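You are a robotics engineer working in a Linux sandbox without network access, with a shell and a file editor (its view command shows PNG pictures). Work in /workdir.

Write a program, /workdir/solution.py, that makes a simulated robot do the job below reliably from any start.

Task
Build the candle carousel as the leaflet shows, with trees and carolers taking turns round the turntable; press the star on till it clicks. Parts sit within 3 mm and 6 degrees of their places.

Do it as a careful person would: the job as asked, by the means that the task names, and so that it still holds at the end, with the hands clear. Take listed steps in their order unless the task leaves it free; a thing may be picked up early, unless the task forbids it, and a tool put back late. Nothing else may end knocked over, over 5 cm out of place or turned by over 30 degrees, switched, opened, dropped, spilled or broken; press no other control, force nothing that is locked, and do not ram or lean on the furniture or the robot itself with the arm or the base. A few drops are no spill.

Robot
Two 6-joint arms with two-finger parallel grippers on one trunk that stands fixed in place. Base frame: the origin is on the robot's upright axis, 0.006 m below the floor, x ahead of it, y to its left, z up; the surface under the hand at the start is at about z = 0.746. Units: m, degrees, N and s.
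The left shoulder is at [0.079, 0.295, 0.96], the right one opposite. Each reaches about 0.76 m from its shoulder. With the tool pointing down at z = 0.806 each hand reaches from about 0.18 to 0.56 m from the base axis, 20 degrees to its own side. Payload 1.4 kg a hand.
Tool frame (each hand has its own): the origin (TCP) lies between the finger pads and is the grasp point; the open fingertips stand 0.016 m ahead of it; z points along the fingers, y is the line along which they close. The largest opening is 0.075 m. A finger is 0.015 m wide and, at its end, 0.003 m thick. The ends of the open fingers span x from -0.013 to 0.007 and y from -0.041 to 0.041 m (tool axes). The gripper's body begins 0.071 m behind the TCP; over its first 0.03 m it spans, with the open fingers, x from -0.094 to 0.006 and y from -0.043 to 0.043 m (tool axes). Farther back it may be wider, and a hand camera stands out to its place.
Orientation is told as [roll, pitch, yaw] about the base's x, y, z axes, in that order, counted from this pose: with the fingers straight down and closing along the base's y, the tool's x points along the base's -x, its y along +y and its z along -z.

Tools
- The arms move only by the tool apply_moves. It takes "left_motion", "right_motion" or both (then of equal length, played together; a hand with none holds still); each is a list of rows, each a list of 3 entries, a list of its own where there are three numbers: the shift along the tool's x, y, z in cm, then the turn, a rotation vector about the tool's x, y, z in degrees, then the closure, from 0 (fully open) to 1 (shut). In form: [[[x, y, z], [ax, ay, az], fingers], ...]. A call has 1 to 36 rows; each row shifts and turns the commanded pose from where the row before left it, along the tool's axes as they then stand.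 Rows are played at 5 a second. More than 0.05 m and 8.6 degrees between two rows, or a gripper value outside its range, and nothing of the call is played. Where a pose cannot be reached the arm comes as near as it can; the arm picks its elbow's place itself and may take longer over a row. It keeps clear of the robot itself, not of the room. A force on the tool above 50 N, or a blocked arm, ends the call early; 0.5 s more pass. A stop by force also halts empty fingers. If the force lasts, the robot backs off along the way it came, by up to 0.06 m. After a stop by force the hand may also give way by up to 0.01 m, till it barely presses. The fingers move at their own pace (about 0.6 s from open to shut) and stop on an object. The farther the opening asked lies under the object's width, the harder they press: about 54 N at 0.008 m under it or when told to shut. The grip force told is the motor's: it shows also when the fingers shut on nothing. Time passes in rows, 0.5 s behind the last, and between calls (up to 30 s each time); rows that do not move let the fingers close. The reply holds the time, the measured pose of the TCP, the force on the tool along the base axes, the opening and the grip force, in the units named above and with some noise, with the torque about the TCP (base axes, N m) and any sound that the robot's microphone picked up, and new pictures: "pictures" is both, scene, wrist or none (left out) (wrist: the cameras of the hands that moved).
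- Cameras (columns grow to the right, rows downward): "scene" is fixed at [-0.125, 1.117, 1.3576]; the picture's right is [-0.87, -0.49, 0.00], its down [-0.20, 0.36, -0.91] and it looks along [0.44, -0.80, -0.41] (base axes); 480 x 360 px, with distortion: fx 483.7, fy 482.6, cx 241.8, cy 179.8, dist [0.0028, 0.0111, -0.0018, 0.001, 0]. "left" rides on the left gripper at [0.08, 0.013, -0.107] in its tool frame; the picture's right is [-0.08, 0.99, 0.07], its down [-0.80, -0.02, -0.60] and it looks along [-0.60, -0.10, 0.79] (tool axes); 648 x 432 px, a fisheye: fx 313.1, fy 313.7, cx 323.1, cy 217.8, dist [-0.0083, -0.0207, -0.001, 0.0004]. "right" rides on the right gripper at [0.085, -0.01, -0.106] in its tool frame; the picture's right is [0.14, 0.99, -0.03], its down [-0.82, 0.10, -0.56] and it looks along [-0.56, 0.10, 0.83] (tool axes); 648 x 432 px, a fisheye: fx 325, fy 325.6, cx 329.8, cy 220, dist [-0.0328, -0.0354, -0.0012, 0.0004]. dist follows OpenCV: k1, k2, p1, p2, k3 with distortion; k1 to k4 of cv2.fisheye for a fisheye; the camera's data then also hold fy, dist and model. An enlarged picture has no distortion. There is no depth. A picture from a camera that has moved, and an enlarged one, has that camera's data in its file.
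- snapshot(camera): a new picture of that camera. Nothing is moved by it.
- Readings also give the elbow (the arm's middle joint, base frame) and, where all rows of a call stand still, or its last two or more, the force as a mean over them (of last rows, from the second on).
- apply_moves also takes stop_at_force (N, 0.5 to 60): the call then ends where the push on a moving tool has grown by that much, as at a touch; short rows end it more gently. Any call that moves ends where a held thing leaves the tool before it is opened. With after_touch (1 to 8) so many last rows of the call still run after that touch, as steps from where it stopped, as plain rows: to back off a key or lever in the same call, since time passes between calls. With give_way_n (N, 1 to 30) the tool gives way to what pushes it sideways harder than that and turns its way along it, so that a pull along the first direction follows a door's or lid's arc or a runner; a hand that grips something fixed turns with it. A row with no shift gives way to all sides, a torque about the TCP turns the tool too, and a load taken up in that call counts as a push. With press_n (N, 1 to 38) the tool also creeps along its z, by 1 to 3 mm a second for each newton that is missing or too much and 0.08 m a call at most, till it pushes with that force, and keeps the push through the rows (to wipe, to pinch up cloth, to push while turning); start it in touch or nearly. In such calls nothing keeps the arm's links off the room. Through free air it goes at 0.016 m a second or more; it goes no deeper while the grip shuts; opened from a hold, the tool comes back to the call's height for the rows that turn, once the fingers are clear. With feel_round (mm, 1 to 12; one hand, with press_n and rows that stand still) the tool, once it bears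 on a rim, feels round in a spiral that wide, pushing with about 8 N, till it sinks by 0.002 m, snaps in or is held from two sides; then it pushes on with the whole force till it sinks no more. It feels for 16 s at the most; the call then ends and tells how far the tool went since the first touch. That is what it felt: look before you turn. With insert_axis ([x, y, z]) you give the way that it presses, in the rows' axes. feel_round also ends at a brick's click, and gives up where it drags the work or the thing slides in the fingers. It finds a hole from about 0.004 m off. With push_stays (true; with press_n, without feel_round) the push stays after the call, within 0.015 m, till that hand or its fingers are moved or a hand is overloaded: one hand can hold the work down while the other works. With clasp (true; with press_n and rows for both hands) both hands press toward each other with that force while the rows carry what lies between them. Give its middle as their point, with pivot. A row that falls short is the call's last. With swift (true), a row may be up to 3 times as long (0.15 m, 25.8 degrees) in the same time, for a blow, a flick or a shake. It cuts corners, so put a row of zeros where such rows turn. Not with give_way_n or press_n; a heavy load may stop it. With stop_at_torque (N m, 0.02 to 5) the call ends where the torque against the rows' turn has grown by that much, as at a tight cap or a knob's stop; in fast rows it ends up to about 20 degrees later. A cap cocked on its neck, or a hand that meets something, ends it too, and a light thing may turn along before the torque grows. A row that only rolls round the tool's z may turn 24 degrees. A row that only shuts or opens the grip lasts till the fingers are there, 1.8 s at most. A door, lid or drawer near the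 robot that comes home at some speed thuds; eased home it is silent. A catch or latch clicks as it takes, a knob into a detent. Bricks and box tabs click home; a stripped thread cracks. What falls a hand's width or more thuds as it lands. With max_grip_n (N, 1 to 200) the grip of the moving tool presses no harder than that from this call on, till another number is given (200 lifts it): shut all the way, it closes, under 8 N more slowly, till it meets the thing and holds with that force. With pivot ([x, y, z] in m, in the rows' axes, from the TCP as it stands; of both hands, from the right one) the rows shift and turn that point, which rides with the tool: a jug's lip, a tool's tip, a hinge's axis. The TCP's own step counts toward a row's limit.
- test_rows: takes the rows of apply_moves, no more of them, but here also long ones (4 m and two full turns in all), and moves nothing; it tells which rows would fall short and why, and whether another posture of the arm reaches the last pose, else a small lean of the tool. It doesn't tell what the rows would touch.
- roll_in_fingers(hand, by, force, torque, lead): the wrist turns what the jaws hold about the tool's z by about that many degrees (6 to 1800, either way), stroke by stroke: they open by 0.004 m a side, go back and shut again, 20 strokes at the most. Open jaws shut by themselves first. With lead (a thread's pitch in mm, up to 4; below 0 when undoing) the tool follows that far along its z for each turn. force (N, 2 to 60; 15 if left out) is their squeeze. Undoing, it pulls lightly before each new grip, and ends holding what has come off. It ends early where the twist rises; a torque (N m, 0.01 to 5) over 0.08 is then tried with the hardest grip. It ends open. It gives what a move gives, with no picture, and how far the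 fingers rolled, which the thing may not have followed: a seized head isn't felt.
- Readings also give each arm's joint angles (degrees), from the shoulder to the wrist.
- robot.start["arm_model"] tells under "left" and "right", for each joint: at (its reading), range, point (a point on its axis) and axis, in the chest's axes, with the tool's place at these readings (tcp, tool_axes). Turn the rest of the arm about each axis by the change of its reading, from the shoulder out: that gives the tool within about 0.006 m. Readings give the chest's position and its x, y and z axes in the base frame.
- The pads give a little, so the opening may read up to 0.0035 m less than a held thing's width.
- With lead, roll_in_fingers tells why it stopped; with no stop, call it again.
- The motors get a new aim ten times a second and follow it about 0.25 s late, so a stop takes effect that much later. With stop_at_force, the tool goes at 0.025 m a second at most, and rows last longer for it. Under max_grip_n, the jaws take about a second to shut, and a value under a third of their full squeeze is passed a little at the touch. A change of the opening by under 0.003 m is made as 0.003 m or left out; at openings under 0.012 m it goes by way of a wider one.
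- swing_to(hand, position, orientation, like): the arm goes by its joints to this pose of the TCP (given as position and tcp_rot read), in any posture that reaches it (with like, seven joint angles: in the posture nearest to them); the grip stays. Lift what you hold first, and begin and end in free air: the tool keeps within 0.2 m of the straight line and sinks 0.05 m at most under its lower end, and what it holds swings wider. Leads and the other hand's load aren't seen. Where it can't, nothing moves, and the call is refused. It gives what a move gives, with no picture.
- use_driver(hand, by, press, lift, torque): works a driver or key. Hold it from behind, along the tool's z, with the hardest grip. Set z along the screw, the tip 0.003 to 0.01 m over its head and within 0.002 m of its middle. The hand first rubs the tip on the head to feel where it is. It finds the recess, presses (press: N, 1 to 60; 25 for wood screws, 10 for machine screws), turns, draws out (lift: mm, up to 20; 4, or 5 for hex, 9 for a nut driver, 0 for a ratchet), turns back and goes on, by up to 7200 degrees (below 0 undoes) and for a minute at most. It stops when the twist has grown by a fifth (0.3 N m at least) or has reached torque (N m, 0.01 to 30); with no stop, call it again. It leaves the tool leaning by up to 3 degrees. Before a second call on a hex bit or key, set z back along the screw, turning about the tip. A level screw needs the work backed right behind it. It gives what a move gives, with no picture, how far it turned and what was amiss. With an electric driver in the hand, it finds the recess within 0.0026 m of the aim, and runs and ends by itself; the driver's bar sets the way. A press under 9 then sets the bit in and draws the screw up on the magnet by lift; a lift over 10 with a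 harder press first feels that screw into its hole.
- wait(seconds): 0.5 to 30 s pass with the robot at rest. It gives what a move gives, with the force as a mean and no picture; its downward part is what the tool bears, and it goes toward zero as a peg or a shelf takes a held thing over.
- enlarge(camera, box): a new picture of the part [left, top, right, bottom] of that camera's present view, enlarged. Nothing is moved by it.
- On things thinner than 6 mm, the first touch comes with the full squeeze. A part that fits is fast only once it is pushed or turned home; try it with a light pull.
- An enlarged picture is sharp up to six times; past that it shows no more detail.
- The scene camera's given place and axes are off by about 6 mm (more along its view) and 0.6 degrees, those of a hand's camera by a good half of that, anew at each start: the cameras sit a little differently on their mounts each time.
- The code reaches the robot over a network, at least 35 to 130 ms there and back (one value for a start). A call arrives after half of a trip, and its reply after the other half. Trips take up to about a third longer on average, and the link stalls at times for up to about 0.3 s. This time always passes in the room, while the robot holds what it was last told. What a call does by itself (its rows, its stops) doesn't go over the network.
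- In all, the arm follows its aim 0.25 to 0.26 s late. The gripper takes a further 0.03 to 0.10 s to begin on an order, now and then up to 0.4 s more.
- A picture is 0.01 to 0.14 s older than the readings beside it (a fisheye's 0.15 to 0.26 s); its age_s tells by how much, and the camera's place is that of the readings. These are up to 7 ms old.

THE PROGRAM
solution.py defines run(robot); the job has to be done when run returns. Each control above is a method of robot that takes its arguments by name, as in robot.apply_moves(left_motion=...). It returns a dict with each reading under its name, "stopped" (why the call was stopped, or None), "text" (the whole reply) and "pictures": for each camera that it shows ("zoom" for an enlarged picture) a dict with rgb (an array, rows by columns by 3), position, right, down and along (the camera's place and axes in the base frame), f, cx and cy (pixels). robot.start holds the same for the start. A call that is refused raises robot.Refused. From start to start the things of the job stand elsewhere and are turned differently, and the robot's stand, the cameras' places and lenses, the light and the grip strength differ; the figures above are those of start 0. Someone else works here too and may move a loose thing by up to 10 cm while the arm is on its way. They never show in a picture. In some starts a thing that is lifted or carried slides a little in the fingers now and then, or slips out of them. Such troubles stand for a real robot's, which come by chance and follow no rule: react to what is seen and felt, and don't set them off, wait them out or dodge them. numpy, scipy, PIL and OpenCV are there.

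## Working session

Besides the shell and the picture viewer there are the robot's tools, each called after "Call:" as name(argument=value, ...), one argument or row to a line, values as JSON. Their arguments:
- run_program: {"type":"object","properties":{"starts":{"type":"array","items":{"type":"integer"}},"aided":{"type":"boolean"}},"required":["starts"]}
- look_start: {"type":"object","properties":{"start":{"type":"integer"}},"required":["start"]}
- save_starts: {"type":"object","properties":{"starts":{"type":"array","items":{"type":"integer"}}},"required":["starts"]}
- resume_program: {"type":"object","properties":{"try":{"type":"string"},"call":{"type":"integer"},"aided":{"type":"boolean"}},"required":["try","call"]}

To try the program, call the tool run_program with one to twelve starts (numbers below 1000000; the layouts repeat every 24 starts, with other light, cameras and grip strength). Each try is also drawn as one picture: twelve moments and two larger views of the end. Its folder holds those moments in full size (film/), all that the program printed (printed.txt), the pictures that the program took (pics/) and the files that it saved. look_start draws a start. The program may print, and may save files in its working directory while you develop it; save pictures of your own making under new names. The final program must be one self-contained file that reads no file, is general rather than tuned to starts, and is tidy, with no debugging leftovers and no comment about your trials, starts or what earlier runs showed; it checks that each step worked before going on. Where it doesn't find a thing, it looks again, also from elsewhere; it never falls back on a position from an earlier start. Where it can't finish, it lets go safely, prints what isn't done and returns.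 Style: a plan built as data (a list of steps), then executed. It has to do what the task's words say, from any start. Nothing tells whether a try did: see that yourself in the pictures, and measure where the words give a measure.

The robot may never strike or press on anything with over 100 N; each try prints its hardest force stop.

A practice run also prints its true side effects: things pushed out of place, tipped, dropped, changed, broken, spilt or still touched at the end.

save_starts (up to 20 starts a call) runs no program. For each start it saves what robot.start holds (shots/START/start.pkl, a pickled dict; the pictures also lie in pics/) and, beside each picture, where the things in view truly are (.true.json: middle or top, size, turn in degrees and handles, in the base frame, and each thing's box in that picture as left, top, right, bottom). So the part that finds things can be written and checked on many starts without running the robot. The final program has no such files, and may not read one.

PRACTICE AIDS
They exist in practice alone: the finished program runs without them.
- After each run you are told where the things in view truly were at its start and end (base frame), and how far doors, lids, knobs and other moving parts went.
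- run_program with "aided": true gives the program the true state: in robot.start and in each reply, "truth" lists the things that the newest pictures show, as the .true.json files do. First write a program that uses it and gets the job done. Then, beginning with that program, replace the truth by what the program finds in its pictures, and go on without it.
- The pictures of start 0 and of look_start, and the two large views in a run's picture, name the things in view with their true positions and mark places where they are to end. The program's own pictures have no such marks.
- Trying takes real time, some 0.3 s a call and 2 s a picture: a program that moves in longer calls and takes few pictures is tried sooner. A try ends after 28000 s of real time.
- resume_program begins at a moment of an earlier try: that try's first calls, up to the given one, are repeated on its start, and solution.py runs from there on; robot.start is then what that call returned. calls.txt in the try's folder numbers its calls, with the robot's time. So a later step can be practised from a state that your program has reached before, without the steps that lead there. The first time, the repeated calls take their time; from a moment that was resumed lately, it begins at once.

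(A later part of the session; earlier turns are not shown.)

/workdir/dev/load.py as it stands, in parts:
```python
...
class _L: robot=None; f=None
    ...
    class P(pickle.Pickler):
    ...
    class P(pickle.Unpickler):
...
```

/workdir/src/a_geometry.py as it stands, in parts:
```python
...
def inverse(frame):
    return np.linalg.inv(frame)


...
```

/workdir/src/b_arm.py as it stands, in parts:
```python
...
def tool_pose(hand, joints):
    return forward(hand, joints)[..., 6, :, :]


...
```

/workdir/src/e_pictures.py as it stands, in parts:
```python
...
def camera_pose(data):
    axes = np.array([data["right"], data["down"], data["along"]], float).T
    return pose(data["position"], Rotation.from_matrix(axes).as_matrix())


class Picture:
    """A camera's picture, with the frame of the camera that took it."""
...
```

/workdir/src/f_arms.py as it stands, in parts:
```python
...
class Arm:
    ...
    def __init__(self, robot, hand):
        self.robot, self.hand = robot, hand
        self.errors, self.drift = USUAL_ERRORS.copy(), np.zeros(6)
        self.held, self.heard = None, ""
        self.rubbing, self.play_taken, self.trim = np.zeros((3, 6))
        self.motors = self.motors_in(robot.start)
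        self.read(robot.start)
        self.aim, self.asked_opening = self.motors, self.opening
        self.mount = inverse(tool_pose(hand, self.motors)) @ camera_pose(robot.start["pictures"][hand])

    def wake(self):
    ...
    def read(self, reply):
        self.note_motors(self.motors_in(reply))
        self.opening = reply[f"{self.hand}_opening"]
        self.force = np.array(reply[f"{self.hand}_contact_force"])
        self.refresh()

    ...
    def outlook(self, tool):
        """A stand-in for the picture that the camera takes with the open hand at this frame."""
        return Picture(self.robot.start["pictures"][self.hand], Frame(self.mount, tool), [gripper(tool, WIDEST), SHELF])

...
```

```bash
cd /workdir && cat src/j_handling.py
```

```text
# ---------------------------------------------------------------- handling the parts

@dataclass(eq=False)
class Seat:
    """Where a part belongs: at a place (mm) on another one. gates: heights over it at which the part enters a hole."""
    kind: Kind
    on: Kind
    at: np.ndarray
    gates: tuple = ()


@dataclass
class Move:
    """A way to take a part somewhere: the tool's pose in the part's frame, and the part's pose at the end."""
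    cost: float = np.inf
    arm: Arm = None
    part: Body = None
    grip: np.ndarray = None
    goal: np.ndarray = None
    width: float = 0.0


def cheapest(moves):
    return min(moves, key=lambda move: move.cost, default=Move())


def turned_like(frame, other, period):
    """The frame, spun by whole periods (by any angle if the period is 0) to be as like the other as it can."""
    spin = yaw_of(inverse(frame) @ other)
    return frame @ spun(spin - wrap(spin, period) if period else spin)


def play_of(part):
    """The leeway of a part in its seat."""
    shift, lean = {TURNTABLE: (0.4, 1), SPINDLE: (0.6, 0.5), FAN: (0.8, 2), CROSS: (0.7, 0.4)}.get(part.kind, (0.5, 1))
    spin = 0 if not part.kind.period else 0.7 if part.kind is CROSS else 4
    return leeway(part, shift * MM, np.array([lean, lean, spin]) * DEG)


class Builder(Bench):
    """Picks up parts and puts them in their seats."""

    def __init__(self, robot):
        super().__init__(robot)
        self.seated = {}

    def bearer(self, seat):
        return next(thing for thing in self.built() if thing.kind is seat.on)

    def pose_of(self, seat):
        return pose(self.bearer(seat).point(seat.at), self.base.world[:3, :3])

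    def plan_move(self, arm, part, goal, rise=35 * MM, spacing=None, near=None, grips=None):
        """The best way for an arm to take a part to a pose, or to one spun from it by a multiple of spacing."""
        grips = grips or grips_for(part.kind, self.scale)
        space, alike = self.space(arm, [part], alone=True), spins_apart(spacing or part.kind.period)
        there = grips.costs_at(space, goal, rise)[:, alike]
        costs = grips.costs + there.min(2)
        costs = costs + grips.costs_at(space, part.world, 40 * MM, np.isfinite(costs))
        if near is not None:
            costs += 1.5 * np.minimum(np.abs((part.world @ grips.tools - near)[..., :3, :3]).max((-1, -2)), 0.6)
        style, spin = np.unravel_index(costs.argmin(), costs.shape)
        goal = goal @ spun(SPINS[alike[spin, there[style, spin].argmin()]] - SPINS[spin])
        return Move(costs[style, spin], arm, part, grips.tools[style, spin], goal, grips.width)

    def approach(self, move, replan):
        """Bring the open hand round a part, looking on the way; gives the move as it is then."""
        arm, part, back = move.arm, move.part, pose(-STAND_OFF * UP)
        for _ in range(3):
            tool = part.world @ move.grip
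            arm.asked_opening = min(WIDEST, move.width + FINGER_ROOM + max(0, 2 * self.room(arm, part, tool @ back, move) - 12 * MM))
            self.travel_with_priority(arm, arm.solve(np.array([tool @ back, tool]))[0])
            self.look_at(arm, part)
            move = replan(tool)
            if move.cost == np.inf:
                raise Trouble(f"there is no room to grip the {part.kind.name}")
            if norm(twist_between(tool, part.world @ move.grip)[3:]) < 20 * DEG:
                break
        else:
            raise Trouble(f"no grip on the {part.kind.name} stays good")
        tool = part.world @ move.grip
        room = min(self.room(arm, part, tool @ pose(-depth * UP), move) for depth in np.arange(0, 50, 8) * MM)
        arm.asked_opening = move.width + FINGER_ROOM + np.clip(room - 5 * MM, -3 * MM, 12 * MM)
        for depth, tolerance in ((48 * MM, 1.5 * MM), (14 * MM, 1.5 * MM), (0, MM)):
            arm.glide(tool @ pose(-depth * UP))
            first = twist_between(arm.tool.world, tool @ pose(-depth * UP))
            arm.home_in(tool @ pose(-depth * UP), tolerance=tolerance, tries=3)
            note(" approach", first / UNITS, twist_between(arm.tool.world, tool @ pose(-depth * UP)) / UNITS, "room", room / MM)
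        return move

    def room(self, arm, part, tool, move):
        """How far the fingers stay from the other parts."""
        balls = finger_balls(round((move.width + FINGER_ROOM) / MM))
        others = [thing for thing in self.things if thing is not part]
        return Space(arm, 0, others).gaps(place(tool, balls[:, :3]), balls[:, 3])

    def close_on(self, move):
        arm, part = move.arm, move.part
        arm.set_fingers(max(move.width - 12 * MM, 0))
        note(" closed", arm.opening / MM, "of", move.width / MM)
        if not -6 * MM < arm.opening - move.width < 5 * MM or arm.opening < 1.5 * MM:
            self.let_go(arm, move.width)
            raise Trouble(f"the fingers missed the {part.kind.name}")
        part.ride_on(arm.tool)
        arm.held, axis = part, part.local[:3, 2]
        held_at = place(part.local, UP * (axis @ -part.local[:3, 3]))
        squared = pose(held_at * [1, 0, 1], turn_onto(axis, unit(axis * [1, 0, 1])))
        part.local = squared @ pose(-held_at) @ part.local

    def let_go(self, arm, width):
        """Open the fingers a little and draw them back."""
        arm.relax()
        if arm.held:
            arm.held.ride_on(None)
            arm.held = None
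        arm.set_fingers(width + FINGER_ROOM)
        arm.glide(arm.tool.world @ pose(-STAND_OFF * UP), 0.08)

    def tool_for(self, arm, goal):
        return goal @ inverse(arm.held.local)

    def pick_up(self, move, goal, **options):
        move = self.approach(move, lambda near: self.plan_move(move.arm, move.part, goal, near=near, **options))
        self.close_on(move)
        move.arm.glide(shifted(move.arm.tool.world, 42 * MM * UP), 0.07)
        return move

    def watch(self, worker, goal):
        """Have the other hand's camera look from aside at what the worker holds, and at its goal."""
        def rate(outlook, _):
            way, own = outlook.camera.position - middle, place(worker.tool.world, worker.mount[:3, 3]) - middle
            crossing = abs(np.cross(unit(way * [1, 1, 0]), unit(own * [1, 1, 0]))[2])
            seen = np.split(outlook.shows(np.concatenate(groups), blockers), np.cumsum([len(g) for g in groups[:-1]]))
            return (np.dot([3, 3, 3], [each.mean() for each in seen]) + 1.5 * crossing - 4 * norm(way)
                    - 2 * abs(unit(way)[2] - 0.55))

        part, tool = worker.held, self.tool_for(worker, goal)
        middle = (part.position + goal[:3, 3] + self.base.position) / 3 + 15 * MM * UP
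        groups = [np.r_[part.position + ring_of(5, 0.01), goal[:3, 3] + part.kind.depth * MM * UP + ring_of(5, 0.01)],
                  place(part.world, part.skeleton()[:20]), self.base.point(np.r_[SOCKETS, CUPS, octagon(100)] + 33 * UP)]
        blockers = [thing for thing in self.things if thing.kind in KIT and thing is not part] + [worker.bulk()]
        ahead = [worker.bulk(joints, WIDEST) for joints in worker.solve(np.array([tool, tool @ pose(-STAND_OFF * UP)]))[0]]
        with suppress(NoWay):
            self.take_view(self.other(worker), middle, (0.21, 0.27, 0.34), rate, ahead)

    def sight_build(self, part):
        """Pictures of a part at the build from both hands, whose places are learnt from them."""
        built, pictures = [thing for thing in self.built() if thing is not part or part is self.base], []
        for arm in self.arms:
            if share_in_sight(arm.outlook(arm.tool), self.base) > 0.1:
                points = np.r_[place(part.world, part.corners * part.scale), self.base.point(ring_of(8, 95) + 20 * UP)]
                pictures.append(self.picture(arm, points))
        if not pictures:
            raise Trouble("the base is out of sight")
        before = [arm.tool.world for arm in self.arms]
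        loose = {picture.camera.parent: leeway(picture.camera.parent, 3 * MM, 0.7 * DEG) for picture in pictures}
        fit = Fit(pictures, built, {**loose, **{thing: play_of(thing) for thing in built[1:]}}, self.things)
        for picture in pictures:
            fit.seek(picture, built, 14 * MM)
        fit.settle(4 * MM, 3 * MM, 2 * MM, 1.2 * MM, 0.8 * MM)
        note("  build", len(pictures), fit.support(self.base), [twist_between(b, a.tool.world) / UNITS for a, b in zip(self.arms, before)])
        if fit.support(self.base) < 0.35:
            for arm in self.arms:
                arm.refresh()
            raise Trouble("the base is not where it was")
        for arm in self.arms:
            arm.trust_tool()
        return pictures

    def sight_load(self, arm):
        """See how the held part sits in the fingers and over the build."""
        part = arm.held
        pictures, trials, was = self.sight_build(part), [], part.local
        pictures.sort(key=lambda picture: picture.camera.parent is not arm.tool)
        for slip, reach in [(0, 6 * MM)] + [(angle, 16 * MM) for angle in (0, -8, 8, -17, 17, -28, 28)]:
            part.local = pitched(slip * DEG) @ was
            twists = leeway(part, (reach / 2, 0.6 * MM, reach / 2), (DEG, 4 * DEG, DEG), arm.tool.position, arm.tool.world[:3, :3])
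            if part.kind.period:
                twists = np.c_[twists, leeway(part, 0, (0, 0, 4 * DEG))]
            fit = Fit(pictures, [part], {part: twists}, self.things)
            for picture in pictures:
                fit.seek(picture, [part], reach)
            fit.settle(4 * MM, 3 * MM, 2 * MM, 1.4 * MM, MM, 0.7 * MM)
            trials.append((fit.support(part), part.local))
            if trials[-1][0] > 0.5:
                break
        support, part.local = max(trials, key=lambda trial: trial[0])
        note("  load", [t[0] for t in trials], twist_between(was, part.local) / UNITS)
        if support < 0.3:
            part.local = was
            raise Trouble(f"the {part.kind.name} is not seen in the fingers")

    def key_points(self, part):
        """Points of a held part, in the tool's frame, that have to be in the right place."""
        radius = {CROSS: 50, BASE: 40}.get(part.kind, 12 * bool(part.kind.period))
        return place(part.local, np.r_[ring_of(4, radius), [30 * UP]] * MM)

    def bring(self, arm, goal, tolerance=0.8 * MM, tries=5, speed=0.05):
        """Take the held part straight to a pose."""
        arm.glide(self.tool_for(arm, goal), speed)
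        first = twist_between(arm.held.world, goal)
        arm.home_in(self.tool_for(arm, goal), self.key_points(arm.held), tolerance, tries)
        note(" bring", first / UNITS, twist_between(arm.held.world, goal) / UNITS, arm.force)

    def insert(self, move, seat):
        """Carry the held part over its seat, line it up by sight, and lower it till it is home."""
        def over(height):
            return pose(self.pose_of(seat)[:3, 3] + height * MM * self.scale * UP, move.goal[:3, :3])

        arm, part, gates = move.arm, move.part, seat.gates or (seat.kind.depth,)
        tools = self.tool_for(arm, np.array([over(gates[0] + 22), over(0)]))
        self.travel_with_priority(arm, arm.solve(tools)[0])
        self.watch(arm, over(0))
        self.sight_load(arm)
        for gate in gates:
            for _ in range(4):
                self.bring(arm, over(gate + 4))
                self.sight_load(arm)
                note(" lined up", twist_between(part.world, over(gate + 4)) / UNITS)
                if arm.miss(self.tool_for(arm, over(gate + 4)), self.key_points(part)) < 1.3 * MM:
                    break
        self.bring(arm, over(-2), 1.5 * MM, 2, 0.03)
        self.sight_load(arm)
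        note(" home", twist_between(part.world, over(0)) / UNITS)
        if part.position[2] - over(0)[2, 3] > (gates[-1] - 3) * MM:
            self.bring(arm, over(gates[0] + 22), 3 * MM)
            raise Trouble(f"the {part.kind.name} did not go in")
        self.let_go(arm, move.width)

    def check_seat(self, seat, part):
        """See that a part that has been let go sits in its place."""
        part.world = turned_like(self.pose_of(seat), part.world, 0)
        pictures = self.sight_build(part)
        fit = Fit(pictures, [part], {part: leeway(part, 3 * MM, np.array([3, 3, 4 * bool(part.kind.period)]) * DEG)}, self.things)
        for picture in pictures:
            fit.seek(picture, [part], 8 * MM)
        fit.settle(3 * MM, 2 * MM, 1.4 * MM, MM, 0.7 * MM)
        off = twist_between(turned_like(self.pose_of(seat), part.world, min(part.kind.period, 45 * DEG)), part.world)
        note("SEATED", part.kind.name, off / UNITS, fit.support(part), "at", self.base.own(part.position) / MM)
        if fit.support(part) < 0.25 or norm(off[:2]) > 3 * MM:
            raise Trouble(f"the {part.kind.name} does not sit in its place")
        part.ride_on(self.bearer(seat))
        self.seated[seat] = part

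    def fill(self, seats):
        """Put a part in each of these seats, the far ones first."""
        while empty := [seat for seat in seats if seat not in self.seated]:
            for seat in sorted(empty, key=lambda each: -norm(self.pose_of(each)[:3, 3] - SHOULDER["left"])):
                goal = self.pose_of(seat)
                options = dict(rise=(max(seat.gates, default=14) + 22) * MM, spacing=45 * DEG * (seat.kind is STAR))
                move = cheapest(self.plan_move(arm, part, goal, **options)
                                for arm in self.arms for part in self.loose() if part.kind is seat.kind)
                if move.cost < np.inf:
                    break
            else:
                self.restage(seat, goal, **options)
                continue
            checkpoint(self)
            note("MOVE", seat.kind.name, seat.at, move.arm.hand, move.cost, "tilt", np.arccos(-move.grip[2, 2]) / DEG)
            move = self.pick_up(move, goal, **options)
            self.insert(move, seat)
            self.check_seat(seat, move.part)

    def handy_place(self):
        """The free place for the base that is best for both hands to work at."""
        spots = place(self.base.world, np.c_[tuple(grid(np.arange(-17, 1) * 0.01, np.arange(-12, 13) * 0.005, [0]))])
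        left, right = (norm((spots - SHOULDER[hand])[:, :2]) for hand in HANDS)
        costs = np.maximum(np.minimum(left, right), 0.43) + 0.5 * np.maximum(left, 0.47)
        parts = np.concatenate([place(thing.world, thing.skeleton()) for thing in self.things[1:]])
        for points, weight in ((self.boards, 0.001), (parts, 0.03)):
            points = np.c_[points[:, :2], np.full(len(points), self.table + 5 * MM)]
            for k, shift in enumerate(spots - self.base.position):
                gaps = self.base.solids[0].distance(self.base.own(points - shift))
                costs[k] += weight * (ramp(gaps, 22 * MM, 0) ** 2).sum()
        shifts = spots - self.base.position
        return shifts[np.argmin(costs + 0.1 * norm(shifts) + 0.02 * (norm(shifts) > MM))]

    def set_out_base(self, _):
        """Lift the base by its bearing to where both hands reach all of it."""
        shift = self.handy_place()
        note("BASE", self.base.position * 1000, shift / MM)
        if norm(shift) < MM:
            return
        checkpoint(self)
        goal = shifted(self.base.world, shift)
        move = cheapest(self.plan_move(arm, self.base, goal, spacing=360 * DEG) for arm in self.arms)
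        if move.cost == np.inf:
            raise Trouble("no hand can take the base")
        arm = move.arm
        note("MOVE base", arm.hand, move.cost, "tilt", np.arccos(-move.grip[2, 2]) / DEG)
        move = self.approach(move, lambda near: self.plan_move(arm, self.base, goal, spacing=360 * DEG, near=near))
        start = self.base.world
        self.close_on(move)
        arm.trim = arm.give(BASE_WEIGHT * UP, self.base.position)
        self.bring(arm, shifted(start, 12 * MM * UP), 3 * MM, 3, 0.03)
        self.bring(arm, shifted(goal, 12 * MM * UP), 3 * MM, 1)
        arm.trim = np.zeros(6)
        self.bring(arm, shifted(goal, -3 * MM * UP), 3 * MM, 1, 0.03)
        self.let_go(arm, move.width)
        self.find_base_again()
        note("BASE at", twist_between(goal, self.base.world) / UNITS)

    def recover(self):
        """After a mishap: empty the hands, and see anew where everything is."""
        for arm in self.arms:
            if arm.held and arm.opening > arm.asked_opening + 2 * MM:
                self.set_down(arm)
            elif arm.held:
                arm.held.ride_on(None)
                arm.held = None
        for arm in self.arms:
            with suppress(NoWay):
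                self.stand_by(arm)
        self.things = [thing for thing in self.things if thing not in self.loose()]
        self.keep_out[1:] = [Body(None, ROUND_THE_BASE, local=self.base.world)]
        self.find_base_again()
        self.take_stock()

    def free_spots(self, radius):
        """Places on the bare table or on the rack's board with so much room round them."""
        spots = self.spots(0.03)
        spots = spots[(np.abs(place(inverse(self.zone), spots)[:, :2] + (0.06, 0)) < (0.15, 0.49)).all(1)]
        spots = spots[cdist(spots, self.boards).min(1) > radius]
        for rack in (thing for thing in self.things if thing.kind is RACK):
            spots = np.r_[spots, rack.point(np.c_[tuple(grid((-60, -30), (-70, -35, 0), (6,)))])]
        others = Space(None, 0, [thing for thing in self.things if thing.parent is None] + [SHELF])
        gaps = others.gaps(spots[:, None] + np.r_[ring_of(12, radius), ring_of(6, radius / 2)] + 11 * MM * UP, 0.0)
        return spots[gaps > 9 * MM]

    def resting(self, part, spot, rotation):
        lowest = (part.corners * part.scale @ rotation.swapaxes(-1, -2))[..., 2].min(-1, keepdims=True)
        return pose(spot - lowest * UP - rotation @ part.own(part.middle) * part.scale * [1, 1, 0], rotation)

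    def put_down(self, arm, goal, width):
        """Leave the held part at a pose on a level top."""
        tools = self.tool_for(arm, np.array([shifted(goal, 35 * MM * UP), goal]))
        self.travel_with_priority(arm, arm.solve(tools)[0])
        self.bring(arm, shifted(goal, 8 * MM * UP), 2 * MM, 2)
        self.bring(arm, shifted(goal, -7 * MM * UP), 3 * MM, 0, 0.025)
        self.let_go(arm, width)

    def set_down(self, arm):
        """Leave the held part wherever there is room, standing or lying."""
        part, spots = arm.held, self.free_spots(0.03 + np.ptp(arm.held.corners[:, 0]) / 2)
        if part is self.base:
            return self.let_go(arm, arm.opening)
        axis = part.world[:3, 2]
        level = turn_onto(axis, UP if axis[2] > 0.7 else unit(axis * [1, 1, 0])) @ part.world[:3, :3]
        goals = self.resting(part, spots[:, None], spun(SPINS)[:, :3, :3] @ level).reshape(-1, 4, 4)
        joints, room = arm.solve(self.tool_for(arm, goals))
        gaps = self.space(arm, alone=True).clearance(joints, arm.opening + FINGER_ROOM, 10 * MM)
        return self.put_down(arm, goals[np.argmin(travel_time(joints, arm.joints) - gaps / MM + 99 * (room < 0.1))], arm.opening)

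    def restage(self, seat, goal, **options):
        """Lay a part down anew, so that a hand can take it from there to its seat."""
        spots = self.free_spots(0.015 + np.ptp(Body(seat.kind, seat.kind.solids).corners, axis=0).max() / 2)
        spots = spots[peaks(spots, -norm(spots[:, :2] - (0.36, 0.15)), 0.07, 5)]
        best = (np.inf, None)
        for part in [thing for thing in self.loose() if thing.kind is seat.kind][:1]:
            lying = lean_of(part.world) > 45 * DEG
            turns = [np.eye(3)] + list(spun(SPINS[::2])[:, :3, :3] @ part.world[:3, :3]) * bool(lying)
            for spot, rotation in itertools.product(spots, turns):
                there = Body(part.kind, part.solids, self.scale, self.resting(part, spot, rotation))
                self.things[self.things.index(part)] = there
                second = cheapest(self.plan_move(arm, there, goal, **options) for arm in self.arms)
                self.things[self.things.index(there)] = part
                if second.cost < best[0]:
                    first = cheapest(self.plan_move(arm, part, there.world) for arm in self.arms)
                    best = min(best, (first.cost + second.cost, first), key=lambda pair: pair[0])
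        if best[1] is None:
            raise Trouble(f"no hand can take the {seat.kind.name} to its place")
        checkpoint(self)
        note("STAGE", seat.kind.name, best[0], best[1].cost)
        move = self.pick_up(best[1], best[1].goal)
        self.put_down(move.arm, move.goal, move.width)

    def press_star(self, seats):
        """Pinch the star from above and push it down till it clicks."""
        star, grips = self.seated[seats[0]], grips_for(STAR_BY_ITS_FACES, self.scale)
        grips.costs = np.where(np.isfinite(grips.costs), 300 * (grips.tools[..., :2, :3] @ (0.044, 0, -0.24)).__pow__(2).sum(-1), np.inf)
        move = cheapest(self.plan_move(arm, star, star.world, grips=grips) for arm in self.arms)
        if move.cost == np.inf:
            raise Trouble("no hand can press the star")
        arm = move.arm
        checkpoint(self)
        note("PRESS", arm.hand, move.cost, "tilt", np.arccos(-move.grip[2, 2]) / DEG)
        move = self.approach(move, lambda near: self.plan_move(arm, star, star.world, near=near, grips=grips))
        arm.set_fingers(0)
        checkpoint(self)
        arm.heard, rest = "", arm.motors
        for force in range(6, 43, 4):
            arm.follow(rest + arm.give(-force * UP, star.middle), speed=0.04)
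            note(" press", force, arm.force, twist_between(star.world @ move.grip, arm.tool.world) / UNITS, arm.heard[-100:] if "click" in arm.heard else "")
            if "click" in arm.heard:
                break
        arm.follow(rest, speed=0.05)
        self.let_go(arm, move.width)
```

```bash
cd /workdir && cat src/k_plan.py dev/load.py dev/mksol.sh dev/calls.py dev/viz.py; cat solution.py; ls runs
```

```text
# ---------------------------------------------------------------- the plan

@dataclass
class Step:
    name: str
    action: callable
    seats: tuple = ()


TOP = Seat(STAR, FAN, 32 * UP)
PLAN = [
    Step("set out the base", Builder.set_out_base),
    Step("set the turntable in the bearing", Builder.fill, [Seat(TURNTABLE, BASE, 18 * UP)]),
    Step("put carolers and trees on the pegs in turns", Builder.fill,
         [Seat(kind, TURNTABLE, peg + 18 * UP) for kind, peg in zip((CAROLER, TREE) * 2, PEGS)]),
    Step("stand the pillars in the sockets", Builder.fill, [Seat(PILLAR, BASE, at + 17 * UP) for at in SOCKETS]),
    Step("lay the cross on the pillars", Builder.fill, [Seat(CROSS, BASE, 131.5 * UP)]),
    Step("lower the spindle through the cross", Builder.fill, [Seat(SPINDLE, BASE, 40 * UP, gates=(115.2, 20))]),
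    Step("stand the candles in the cups", Builder.fill, [Seat(CANDLE, BASE, at + 17.8 * UP) for at in CUPS]),
    Step("put the fan on the spindle", Builder.fill, [Seat(FAN, SPINDLE, 141.8 * UP)]),
    Step("put the star on the fan", Builder.fill, [TOP]),
    Step("press the star on till it clicks", Builder.press_star, [TOP]),
]


def carry_out(builder, step):
    for _ in range(3):
        try:
            return step.action(builder, step.seats)
        except Trouble as trouble:
            note("TROUBLE", trouble)
            checkpoint(builder)
            builder.recover()
    return step.action(builder, step.seats)
import glob,sys,pickle,json,time,os
for _f in sorted(glob.glob('/workdir/src/*.py')): exec(compile(open(_f).read(),_f,'exec'))
np.set_printoptions(precision=2,suppress=True,linewidth=170)
UNITS=np.array([MM]*3+[DEG]*3)
class _L: robot=None; f=None
def note(*a):
    def fmt(x):
        if isinstance(x,(float,np.floating)): return f'{x:.2f}'
        if isinstance(x,np.ndarray): return '['+' '.join(f'{v:.1f}' for v in x.ravel())+']'
        if isinstance(x,(list,tuple)): return '('+' '.join(map(fmt,x))+')'
        return str(x)
    s=(f'{_L.robot.n} t{_L.robot.t:.0f} ' if _L.robot else '')+' '.join(map(fmt,a))
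    print(s,file=_L.f,flush=True)
import io,traceback
def _fixed():
    d={k.name:k for k in list(KIT)+[BASE,RACK]}; d['SHELF']=SHELF
    for k in list(KIT)+[BASE,RACK]: d[k.name+'.solids']=k.solids
    for i,st in enumerate(PLAN):
        for j,s in enumerate(st.seats): d.setdefault(f'seat.{s.kind.name}.{j}',s)
    return d
def checkpoint(B):
    if _L.f is None: return
    ids={id(v):k for k,v in _fixed().items()}; ids[id(_L.robot)]='robot'
    class P(pickle.Pickler):
        def persistent_id(s,o): return ids.get(id(o))
    with open(f'ck_{_L.robot.n}.pkl','wb') as f: P(f).dump(B)
def restore(run,n,robot):
    d=_fixed(); d['robot']=robot
    class P(pickle.Unpickler):
        def persistent_load(s,k): return d[k]
    return P(open(f'/workdir/runs/{run}/ck_{n}.pkl','rb')).load()
def begin(robot):
    from harness import Recorder
    _L.robot=Recorder(robot); _L.f=open('notes.txt','w'); return _L.robot
#!/bin/sh
# usage: mksol.sh [run call firststep [recover [laststep]]]
cat > /workdir/solution.py <<X
import os; os.environ['OPENBLAS_NUM_THREADS']='1'
import sys; sys.path.insert(0,'/workdir/dev')
from load import *
def run(robot):
    robot=begin(robot); RUN='$1'
    B=restore(RUN,${2:-0},robot) if RUN else Builder(robot)
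    try:
        if not RUN: B.get_bearings(); checkpoint(B); B.take_stock()
        if ${4:-0}: B.recover()
        for step in PLAN[${3:-0}:${5:-99}]: carry_out(B,step)
        for a in B.arms: B.stand_by(a)
    except Exception: note(traceback.format_exc()[-900:])
    checkpoint(B)
X
from viz import *
L=read_log(sys.argv[1])
for i in range(int(sys.argv[2]),min(int(sys.argv[3])+1,len(L))):
    n,k,r,w,c=L[i]
    if isinstance(r,str) or 'left_position' not in r: print(i,n,k.get('camera'),r if isinstance(r,str) else ''); continue
    h='left' if 'left_motion' in k or k.get('hand')=='left' else 'right'
    print(i,n[:5],h,len(k.get(h+'_motion',[])),r['time'],np.array(r[h+'_position'])*1000,r[h+'_tcp_rot'],'F',r[h+'_contact_force'],r[h+'_opening'],r[h+'_grip_force'],r['stopped'] or '',{a:b for a,b in r.items() if not a.startswith(('left','right','chest')) and a not in('time','text','stopped','truth','pictures')} or '')
from load import *
def draw(pic,bodies,others=(),up=1,gain=None,crop=False):
    im=pic.rgb.astype(np.float32); g=gain or min(2.5,200/np.percentile(im,98)); im=np.clip(im*g,0,255).astype(np.uint8)
    im=cv2.resize(im,None,fx=up,fy=up,interpolation=cv2.INTER_CUBIC); allp=[]
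    for b in bodies:
        t=Trace(pic,b,list(bodies)+list(others),spacing=5/up)
        for p,s in zip(t.pixels,t.support()):
            q=(p+.5)*up-.5; allp.append(q)
            cv2.circle(im,(int(q[0]*16),int(q[1]*16)),12,(0,255,255) if s>.4 else (60,60,255),-1,cv2.LINE_AA,4)
    if crop and allp:
        a=np.maximum(np.min(allp,0)-25,0).astype(int); b=(np.max(allp,0)+25).astype(int); im=im[a[1]:b[1],a[0]:b[0]]
    return im
def sheet(ims,cols=3,w=None,out='/tmp/m.png',labels=None):
    if w: ims=[cv2.resize(i,None,fx=w/max(i.shape[:2]),fy=w/max(i.shape[:2]),interpolation=cv2.INTER_AREA) for i in ims]
    W=max(i.shape[1] for i in ims);H=max(i.shape[0] for i in ims)
    S=np.zeros((H*((len(ims)+cols-1)//cols),W*min(cols,len(ims)),3),np.uint8)
    for k,i in enumerate(ims):
        y,x=k//cols*H,k%cols*W; S[y:y+i.shape[0],x:x+i.shape[1]]=i
        cv2.putText(S,str(labels[k] if labels else k),(x+3,y+14),0,.45,(255,255,0),1,cv2.LINE_AA)
    cv2.imwrite(out,S[...,::-1])
def read_tool(r,h): return pose(r[h+'_position'],Rotation.from_euler('xyz',r[h+'_tcp_rot'],degrees=True).as_matrix()@FINGERS_DOWN)
def xviews(run):
    log=pickle.load(open(f'/workdir/runs/{run}/log.pkl','rb')); out=[]; last=None; cams={}
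    for i,(name,k,r,cmd) in enumerate(log):
        if 'left_position' in r: last=r; cams={}
        for c,d in r['pictures'].items():
            h=k['camera'] if c=='zoom' else c
            if h=='scene': continue
            if h not in cams: cams[h]=Frame(camera_pose(d))
            p=Picture(d,cams[h]); p.hand=h; p.call=i; p.reading=last; p.told=camera_pose(d); p.tool=read_tool(last,h); p.cmd=cmd; p.zoom=c=='zoom'; out.append(p)
    return log,out
class PairFit(Fit):
    def __init__(s,pairs,loose,others=()):
        super().__init__([],[],loose,others); s.pairs=pairs
    def trace(s,reach):
        s.traces=[t for t in (Trace(p,b,s.others) for p,b in s.pairs) if len(t.points)>3]
        for t in s.traces: t.match(reach)
        return bool(s.traces)
def fit_shape(make,par,free,items,reaches=(1.5*MM,1*MM,.6*MM,.4*MM,.4*MM),sig=1.0,others=()):
    """items: list of (pairs of picture and body, loose dict). make(par, body)."""
    par=dict(par); p0=dict(par)
    for reach in reaches:
        n=len(free); H=np.eye(n)/sig**2; g=-np.array([par[k]-p0[k] for k in free])/sig**2; back=[]
        for pairs,loose in items:
            for pic,body in pairs: body.solids=make(par,body)
            F=PairFit(pairs,loose,others).settle(reach); A=[];B=[];R=[];W=[]
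            for pic,body in pairs:
                step=max(4*pic.grain(body.position),.3*MM); eye=pic.camera.position; sol=body.solids
                P,D,O=body.outline(eye,step); seen=pic.shows(P+SKIN*O,[body]+list(others))
                if seen.sum()<5: continue
                t=Trace(pic,body); t.local=place(inverse(body.world),P[seen]); t.directions=D[seen]@body.world[:3,:3]; t.update(); t.match(reach)
                J=[]
                for k in free:
                    body.solids=make({**par,k:par[k]+1e-5},body); Q=body.outline(eye,step)[0]
                    J.append(((Q-P)[seen]*t.pull).sum(1)/1e-5 if len(Q)==len(P) and np.abs(Q-P).max()<1e-5 else np.zeros(seen.sum()))
                body.solids=sol; wd=max(t.reach*.35,.7)
                b=t.weights*np.exp(-.5*(t.offsets/wd)**2); tot=b.sum(1)+1e-9
                A.append(np.array(J).T); B.append(np.einsum('ni,nik->nk',t.pull,F.motion(t.points,body,pic.camera))); R.append(t.offsets[np.arange(len(b)),b.argmax(1)]); W.append(tot/(tot+.15)/(2*wd)**2)
            if not A: continue
            A,B,R,W=map(np.concatenate,(A,B,R,W)); BB=np.linalg.inv((B.T*W)@B+np.eye(B.shape[1])); AB=(A.T*W)@B
            H+=(A.T*W)@A-AB@BB@AB.T; g+=(A.T*W)@R-AB@BB@((B.T*W)@R); back.append((F,BB,AB,(B.T*W)@R))
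        d=np.linalg.solve(H,g)
        for k,v in zip(free,d): par[k]+=v
        for F,BB,AB,b in back: F.apply(BB@(b-AB.T@d))
    sd=np.sqrt(np.diag(np.linalg.inv(H)))
    for pairs,_ in items:
        for pic,body in pairs: body.solids=make(par,body)
    print(','.join(f'{k}={par[k]:.2f}'+('?' if s>.15 else '') for k,s in zip(free,sd)))
    return par
U=np.array([MM]*3+[DEG]*3)
from harness import *
def load_run(run):
    r=Replay(run); B=Bench(r)
    if r.log[1][0]=='swing_to' and not hasattr(Arm,'wake'):
        for a in B.arms: a.read(r.swing_to()); a.aim=a.motors
    B.get_bearings(); P={}
    for i in range(r.n+1,len(r.log)):
        n,k,rep,*_=r.log[i]
        if 'left_position' in rep:
            for a in B.arms:
                if a.hand+'_motion' in k: a.read(rep)
        else:
            a=B.arms[k['camera']=='right']; d=list(r._load(rep)['pictures'].values())[0]
            P[i]=Picture(d,Frame(a.mount,a.tool),[a.gripper(),SHELF]); P[i].hand=a.hand
    return B,P,r
import os; os.environ['OPENBLAS_NUM_THREADS']='1'
import sys; sys.path.insert(0,'/workdir/dev')
from load import *
def run(robot):
    robot=begin(robot); RUN='015_start2'
    B=restore(RUN,69,robot) if RUN else Builder(robot)
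    try:
        if not RUN: B.get_bearings(); checkpoint(B); B.take_stock()
        if 1: B.recover()
        for step in PLAN[0:99]: carry_out(B,step)
        for a in B.arms: B.stand_by(a)
    except Exception: note(traceback.format_exc()[-900:])
    checkpoint(B)
003_start1
004_start1
005_start0
006_start0
007_start0
007_start1
007_start5
008_start20
008_start6
009_start20
010_start11
010_start20
011_start0
011_start1
011_start10
011_start11
011_start2
011_start3
011_start4
011_start5
011_start6
011_start7
011_start8
011_start9
012_start10
012_start7
013_start7
014_start12
014_start13
014_start14
014_start15
014_start16
014_start17
014_start18
014_start19
014_start20
014_start21
014_start22
014_start23
015_start2
016_start2
```

```bash
cd /workdir && cat dev/harness.py; cat runs/015_start2/notes.txt | cut -c1-220 | tail -40; ls runs/015_start2; df -h /workdir | tail -1
```

```text
"""Recording and replaying of robot calls."""
import pickle,glob,time,os,numpy as np,cv2
def strip(r):
    r=dict(r); r['pictures']={c:{k:v for k,v in d.items() if k!='rgb'} for c,d in r['pictures'].items()}; return r
class Recorder:
    def __init__(s,robot):
        s._r=robot; s.start=robot.start; s.Refused=robot.Refused; s._f=open('rec.pkl','wb'); s.n=0; s.t=0; s.last=robot.start; s.truth=robot.start.get('truth'); s._put('start',{},robot.start)
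    def _put(s,n,k,r): pickle.dump((n,k,r if isinstance(r,str) else strip(r),time.time(),time.process_time()),s._f); s._f.flush()
    def __getattr__(s,name):
        def f(**k):
            s.n+=1
            try: r=getattr(s._r,name)(**k)
            except s.Refused as e: s._put(name,k,str(e)); raise
            s._put(name,k,r)
            if 'left_position' in r: s.last=r; s.t=r['time']
            return r
        return f
def read_log(run):
    d=sorted(glob.glob(f'/workdir/runs/{run}*'))[0]; out=[]
    with open(d+'/rec.pkl','rb') as f:
        while True:
            try: out.append(pickle.load(f))
            except (EOFError,pickle.UnpicklingError): break
    files={}
    for p in sorted(glob.glob(d+'/pics/*.png'),key=lambda p:int(os.path.basename(p).split('_')[0])): files.setdefault(os.path.basename(p)[:-4].split('_')[1],[]).append(p)
    for n,k,r,*_ in out:
        if not isinstance(r,str):
            for c,pic in r['pictures'].items(): pic['file']=files[c].pop(0) if files.get(c) else None
    return out
class End(BaseException): pass
class Replay:
    class Refused(Exception): pass
    def __init__(s,run,until=None):
        s.log=read_log(run); s.n=0; s.t=0; s.start=s.last=s._load(s.log[0][2]); s.until=until or len(s.log)-1; s.truth=s.start.get('truth')
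    def _load(s,r):
        r=dict(r); r['pictures']={c:dict(d,rgb=cv2.imread(d['file'])[...,::-1].copy()) for c,d in r['pictures'].items()}; return r
    def __getattr__(s,name):
        def f(**k):
            if s.n>=s.until: raise End()
            s.n+=1; n,kk,r,*_=s.log[s.n]
            if n!=name: print('DIVERGED at',s.n,n,name); raise End()
            if isinstance(r,str): raise s.Refused(r)
            if 'left_position' in r: s.last=r; s.t=r['time']
            return s._load(r)
        return f
43 t68 stock 6 ((pillar 0.78) (star 0.72)) 2
47 t101 stock 8 ((candle 0.84) (star 0.71)) 0
47 t101 BASE [486.5 19.8 742.4] [-112.4 -9.4 0.0]
47 t101 MOVE base left 1.12 tilt 24.00
50 t118 look base tool [0.5 1.0 -0.8 0.2 -0.3 0.1] part [0.3 0.3 0.2 0.1 -0.1 0.1] 0.82
54 t123  approach [2.6 -1.5 -0.6 -0.2 -0.1 -0.3] [-0.2 1.2 -0.8 0.2 0.1 0.0] room 40.00
57 t127  approach [0.2 -1.8 -0.8 0.1 -0.0 0.0] [-1.2 -0.0 0.3 0.1 0.1 0.1] room 40.00
61 t131  approach [-0.9 -0.6 -0.4 0.0 -0.1 0.2] [-0.5 0.4 0.4 -0.0 0.2 -0.2] room 40.00
62 t132  closed 22.90 of 23.91
68 t138  bring [5.2 -3.2 14.4 -0.8 -1.2 -0.0] [0.5 0.1 0.2 -0.0 0.0 0.0] [0.8 -0.1 -4.1]
69 t140 Traceback (most recent call last):
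  File "solution.py", line 8, in run
    for step in PLAN: step.action(B,step.seats)
                      ~~~~~~~~~~~^^^^^^^^^^^^^^
  File "/workdir/src/j_handling.py", line 296, in set_out_base
    self.bring(arm, shifted(goal, 15 * MM * UP), 2 * MM, speed=0.07)
    ~~~~~~~~~~^^^^^^^^^^^^^^^^^^^^^^^^^^^^^^^^^^^^^^^^^^^^^^^^^^^^^^
  File "/workdir/src/j_handling.py", line 202, in bring
    arm.glide(self.tool_for(arm, goal), speed)
    ~~~~~~~~~^^^^^^^^^^^^^^^^^^^^^^^^^^^^^^^^^
  File "/workdir/src/f_arms.py", line 198, in glide
    self.follow(self.motors_for(self.solve(tools)[0]) + self.trim, speed=speed, rest=1)
    ~~~~~~~~~~~^^^^^^^^^^^^^^^^^^^^^^^^^^^^^^^^^^^^^^^^^^^^^^^^^^^^^^^^^^^^^^^^^^^^^^^^
  File "/workdir/src/f_arms.py", line 185, in follow
    self.play(np.array(aims[1:] + aims[-1:] * rest))
    ~~~~~~~~~^^^^^^^^^^^^^^^^^^^^^^^^^^^^^^^^^^^^^^^
  File "/workdir/src/f_arms.py", line 170, in play
    raise Trouble(f"the {self.hand} arm was stopped: {reply['stopped']}")
load.Trouble: the left arm was stopped: stopped in row 7 (left hand): the held thing left the tool; the commanded pose is now the measured one

calls.txt
ck_31.pkl
ck_47.pkl
ck_69.pkl
film
film.png
notes.txt
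pics
printed.txt
rec.pkl
solution.py
/dev/vda        252G  2.8G   79G   4% /
```

```bash
cd /workdir && python - <<'E'
import re
p='src/f_arms.py'; s=open(p).read()
s=s.replace('''        self.mount = inverse(tool_pose(hand, self.motors)) @ camera_pose(robot.start["pictures"][hand])
''','''        self.camera_data = robot.start["pictures"][hand]
        self.mount = inverse(tool_pose(hand, self.motors)) @ camera_pose(self.camera_data)
''')
s=s.replace('Picture(self.robot.start["pictures"][self.hand], Frame','Picture(self.camera_data, Frame')
open(p,'w').write(s)
p='dev/load.py'; s=open(p).read()
s=s.replace('''    return P(open(f'/workdir/runs/{run}/ck_{n}.pkl','rb')).load()
''','''    B=P(open(f'/workdir/runs/{run}/ck_{n}.pkl','rb')).load()
    for a in B.arms:
        if not hasattr(a,'camera_data'): a.camera_data=pickle.load(open('/workdir/shots/2/start.pkl','rb'))['pictures'][a.hand]
    return B
''')
open(p,'w').write(s)
E
```

```text
(no output)
```

Call:
resume_program(
  try="015_start2",
  call=69,
)

```text
start 2: the program ran to its end; ended at 1118 s after 635 calls; force stops 0; side effects: wc candle3 is still touched; picture: runs/017_start2/film.png
truly, at the start (base frame, m): carousel base middle [0.48, 0.016, 0.762], turned -73.0 degrees; carousel turntable middle [0.403, -0.316, 0.774], turned 157.0 degrees; green fir tree middle [0.364, 0.381, 0.773], turned -19.0 degrees; red caroler middle [0.358, 0.212, 0.776], turned 89.0 degrees; green fir tree middle [0.231, 0.156, 0.773], turned -95.0 degrees; red caroler middle [0.325, 0.297, 0.776], turned 120.0 degrees; carousel pillar middle [0.428, 0.345, 0.812], turned -127.0 degrees; carousel candle middle [0.396, 0.327, 0.785], turned 148.0 degrees; carousel pillar middle [0.443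, 0.266, 0.812], turned 19.0 degrees; carousel candle middle [0.406, 0.274, 0.785], turned -164.0 degrees; carousel pillar middle [0.47, 0.232, 0.812], turned 46.0 degrees; carousel candle middle [0.416, 0.221, 0.785], turned 100.0 degrees; carousel pillar middle [0.48, 0.179, 0.812], turned -79.0 degrees; carousel candle middle [0.426, 0.169, 0.785], turned -79.0 degrees; carousel cross middle [0.41, -0.192, 0.764], turned 84.0 degrees; carousel spindle middle [0.285, 0.297, 0.825], turned 173.0 degrees
truly, at the end (base frame, m): carousel base middle [0.37, 0.015, 0.762], turned -77.0 degrees; carousel turntable middle [0.371, 0.015, 0.785], turned -166.0 degrees; green fir tree middle [0.378, -0.013, 0.807], turned -111.0 degrees; red caroler middle [0.399, 0.022, 0.805], turned 75.0 degrees; green fir tree middle [0.364, 0.043, 0.807], turned -67.0 degrees; red caroler middle [0.342, 0.008, 0.805], turned -34.0 degrees; carousel pillar middle [0.424, -0.018, 0.823], turned -175.0 degrees; carousel candle middle [0.396, 0.326, 0.785], turned 148.0 degrees; carousel pillar middle [0.404, 0.068, 0.823], turned 2.0 degrees; carousel candle middle [0.405, 0.273, 0.785], turned -164.0 degrees; carousel pillar middle [0.317, 0.048, 0.823], turned -2.0 degrees; carousel candle middle [0.415, 0.22, 0.785], turned 99.0 degrees; carousel pillar middle [0.337, -0.039, 0.823], turned -142.0 degrees; carousel candle middle [0.424, 0.166, 0.818], turned -81.0 degrees; carousel cross middle [0.371, 0.015, 0.882], turned 104.0 degrees; carousel spindle middle [0.371, 0.015, 0.854], turned 98.0 degrees
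```

```bash
cd /workdir; grep -v -e '^[0-9]* t[0-9]*  ' runs/017_start2/notes.txt | cut -c1-200 | tail -70
```

```text
77 t277 MOVE tree [-0.0 -32.1 18.0] left 1.39 tilt 16.00
80 t280 look tree tool [1.8 -0.3 -0.5 0.1 -0.1 0.1] part [-1.8 -0.3 2.2 -0.1 0.9 0.0] 0.66
109 t316 SEATED tree [0.3 0.6 0.1 0.5 -0.4 0.0] 0.54 at [0.8 -31.9 36.8]
109 t316 MOVE caroler [32.1 0.0 18.0] left 1.70 tilt 8.00
112 t320 look caroler tool [1.4 0.6 -0.3 0.1 0.3 0.1] part [-1.6 -1.0 2.8 -0.0 0.8 -0.0] 0.94
137 t346 SEATED caroler [0.4 -0.6 -0.2 -0.3 -0.6 -0.0] 0.72 at [32.9 -1.6 36.4]
137 t346 MOVE caroler [-32.1 0.0 18.0] left 2.40 tilt 8.00
140 t350 look caroler tool [-0.8 1.2 -0.7 0.3 -0.4 0.1] part [-1.1 -0.2 2.7 -0.2 0.2 -0.0] 0.96
148 t363 TROUBLE the left arm has no clear way
172 t405 stock 6 ((candle 0.49) (spindle 0.62)) 2
174 t426 stock 7 ((candle 0.68) (spindle 0.65)) 2
176 t441 stock 8 ((candle 0.82) (spindle 0.77)) 0
176 t441 MOVE caroler [-32.1 0.0 18.0] left 1.68 tilt 0.00
179 t445 look caroler tool [0.6 0.8 0.4 0.0 -0.1 0.1] part [-1.4 0.2 3.2 0.1 0.3 -0.0] 0.91
204 t477 SEATED caroler [0.2 -0.7 -0.3 -0.8 0.1 -0.0] 0.71 at [-31.9 -1.8 36.4]
204 t477 MOVE tree [0.0 32.1 18.0] right 1.52 tilt 16.00
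209 t486 look tree tool [-1.8 -0.1 -0.9 -0.6 -0.1 0.2] part [-0.3 -0.7 2.2 0.5 0.1 0.0] 0.66
236 t516 SEATED tree [0.3 -0.4 0.2 -0.6 -0.6 0.0] 0.58 at [0.4 31.9 36.9]
236 t516 MOVE pillar [48.1 -48.1 17.0] left 0.75 tilt 24.00
239 t521 look pillar tool [2.2 -0.3 -0.2 -0.2 -0.1 -0.0] part [-1.4 -0.3 0.6 -0.4 0.7 0.0] 0.85
268 t556 SEATED pillar [0.2 -0.2 1.1 -0.2 -0.1 -0.0] 0.78 at [48.3 -48.4 18.2]
268 t556 MOVE pillar [-48.1 -48.1 17.0] left 0.77 tilt 24.00
271 t561 look pillar tool [1.7 -0.3 -0.8 -0.0 0.1 -0.1] part [-1.5 0.4 0.8 0.2 0.6 -0.0] 0.85
300 t595 SEATED pillar [-0.1 -0.6 1.2 -0.1 -0.1 0.0] 0.74 at [-48.3 -48.7 18.3]
300 t595 MOVE pillar [48.1 48.1 17.0] left 0.80 tilt 24.00
303 t599 look pillar tool [0.9 0.2 0.4 -0.1 -0.2 0.1] part [0.7 -0.1 -0.2 0.1 0.5 0.0] 0.83
310 t611 TROUBLE the left arm has no clear way
334 t652 stock 6 ((candle 0.49) (spindle 0.67)) 2
336 t672 stock 7 ((spindle 0.81) (candle 0.67)) 1
338 t679 stock 8 ((candle 0.77)) 0
338 t679 MOVE pillar [48.1 48.1 17.0] left 0.73 tilt 24.00
341 t684 look pillar tool [3.2 -0.3 -1.5 -0.1 0.0 -0.0] part [0.0 0.3 -0.6 -0.1 0.8 -0.0] 0.83
374 t724 TROUBLE the pillar did not go in
399 t767 stock 6 ((candle 0.54) (spindle 0.67)) 2
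401 t786 stock 7 ((spindle 0.81) (candle 0.73)) 0
401 t786 MOVE pillar [48.1 48.1 17.0] left 0.73 tilt 24.00
404 t795 look pillar tool [1.8 -0.0 -0.7 -0.1 -0.1 0.1] part [-0.5 0.2 1.0 -0.2 0.1 0.0] 0.86
431 t828 TROUBLE the pillar did not go in
457 t870 stock 6 ((candle 0.58) (spindle 0.63)) 2
459 t900 stock 7 ((candle 0.72) (spindle 0.76)) 0
459 t900 MOVE pillar [48.1 48.1 17.0] left 0.75 tilt 24.00
462 t915 look pillar tool [2.0 0.2 1.0 0.1 -0.1 0.1] part [0.4 0.5 -0.4 0.3 0.5 -0.0] 0.86
491 t948 SEATED pillar [0.2 0.1 1.0 0.4 0.4 0.0] 0.77 at [48.3 48.1 18.1]
491 t948 MOVE pillar [-48.1 48.1 17.0] left 0.81 tilt 32.00
494 t951 look pillar tool [1.7 -0.2 0.8 0.2 -0.3 -0.1] part [-0.1 0.2 -0.1 0.1 0.7 0.0] 0.81
518 t981 SEATED pillar [0.2 -0.4 1.0 0.3 0.3 0.0] 0.76 at [-48.0 47.6 18.1]
518 t981 MOVE cross [0.0 0.0 131.5] right 1.27 tilt 24.00
521 t984 look cross tool [0.6 -1.1 -2.1 0.2 -0.3 -0.0] part [-0.7 -0.1 1.1 -0.2 -0.3 -0.0] 0.87
552 t1020 SEATED cross [0.5 -0.2 1.3 0.1 -0.0 -0.2] 0.80 at [0.5 -0.3 132.9]
552 t1020 MOVE spindle [0.0 0.0 40.0] left 1.28 tilt 32.00
555 t1026 look spindle tool [-0.0 -0.1 -0.3 0.1 -0.4 0.3] part [-0.8 0.1 1.8 0.1 -0.1 0.0] 0.96
620 t1096 SEATED spindle [0.4 -0.4 -2.9 -0.0 0.0 0.0] 0.79 at [0.3 -0.5 36.9]
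620 t1096 MOVE candle [-0.0 -85.0 17.8] right 1.29 tilt 48.00
625 t1105 look candle tool [-0.5 2.8 -1.3 0.2 -0.1 0.8] part [0.6 0.3 0.5 0.1 0.0 -0.0] 0.88
635 t1118 TROUBLE the right arm has no clear way
635 t1118 py", line 354, in set_down
    return self.put_down(arm, goals[np.argmin(travel_time(joints, arm.joints) - gaps / MM + 99 * (room < 0.1))], arm.opening)
           ~~~~~~~~~~~~~^^^^^^^^^^^^^^^^^^^^^^^^^^^^^^^^^^^^^^^^^^^^^^^^^^^^^^^^^^^^^^^^^^^^^^^^^^^^^^^^^^^^^^^^^^^^^^^^^^^^^
  File "/workdir/src/j_handling.py", line 339, in put_down
    self.travel_with_priority(arm, arm.solve(tools)[0])
    ~~~~~~~~~~~~~~~~~~~~~~~~~^^^^^^^^^^^^^^^^^^^^^^^^^^
  File "/workdir/src/i_bench.py", line 56, in travel_with_priority
    return self.travel(arm, goals[0])
           ~~~~~~~~~~~^^^^^^^^^^^^^^^
  File "/workdir/src/i_bench.py", line 45, in travel
    stations = self.space(arm, without).route(goal, max(arm.opening, arm.asked_opening), load)
  File "/workdir/src/h_planning.py", line 74, in route
    raise NoWay(f"the {self.arm.hand} arm has no clear way")
load.NoWay: the right arm has no clear way
```

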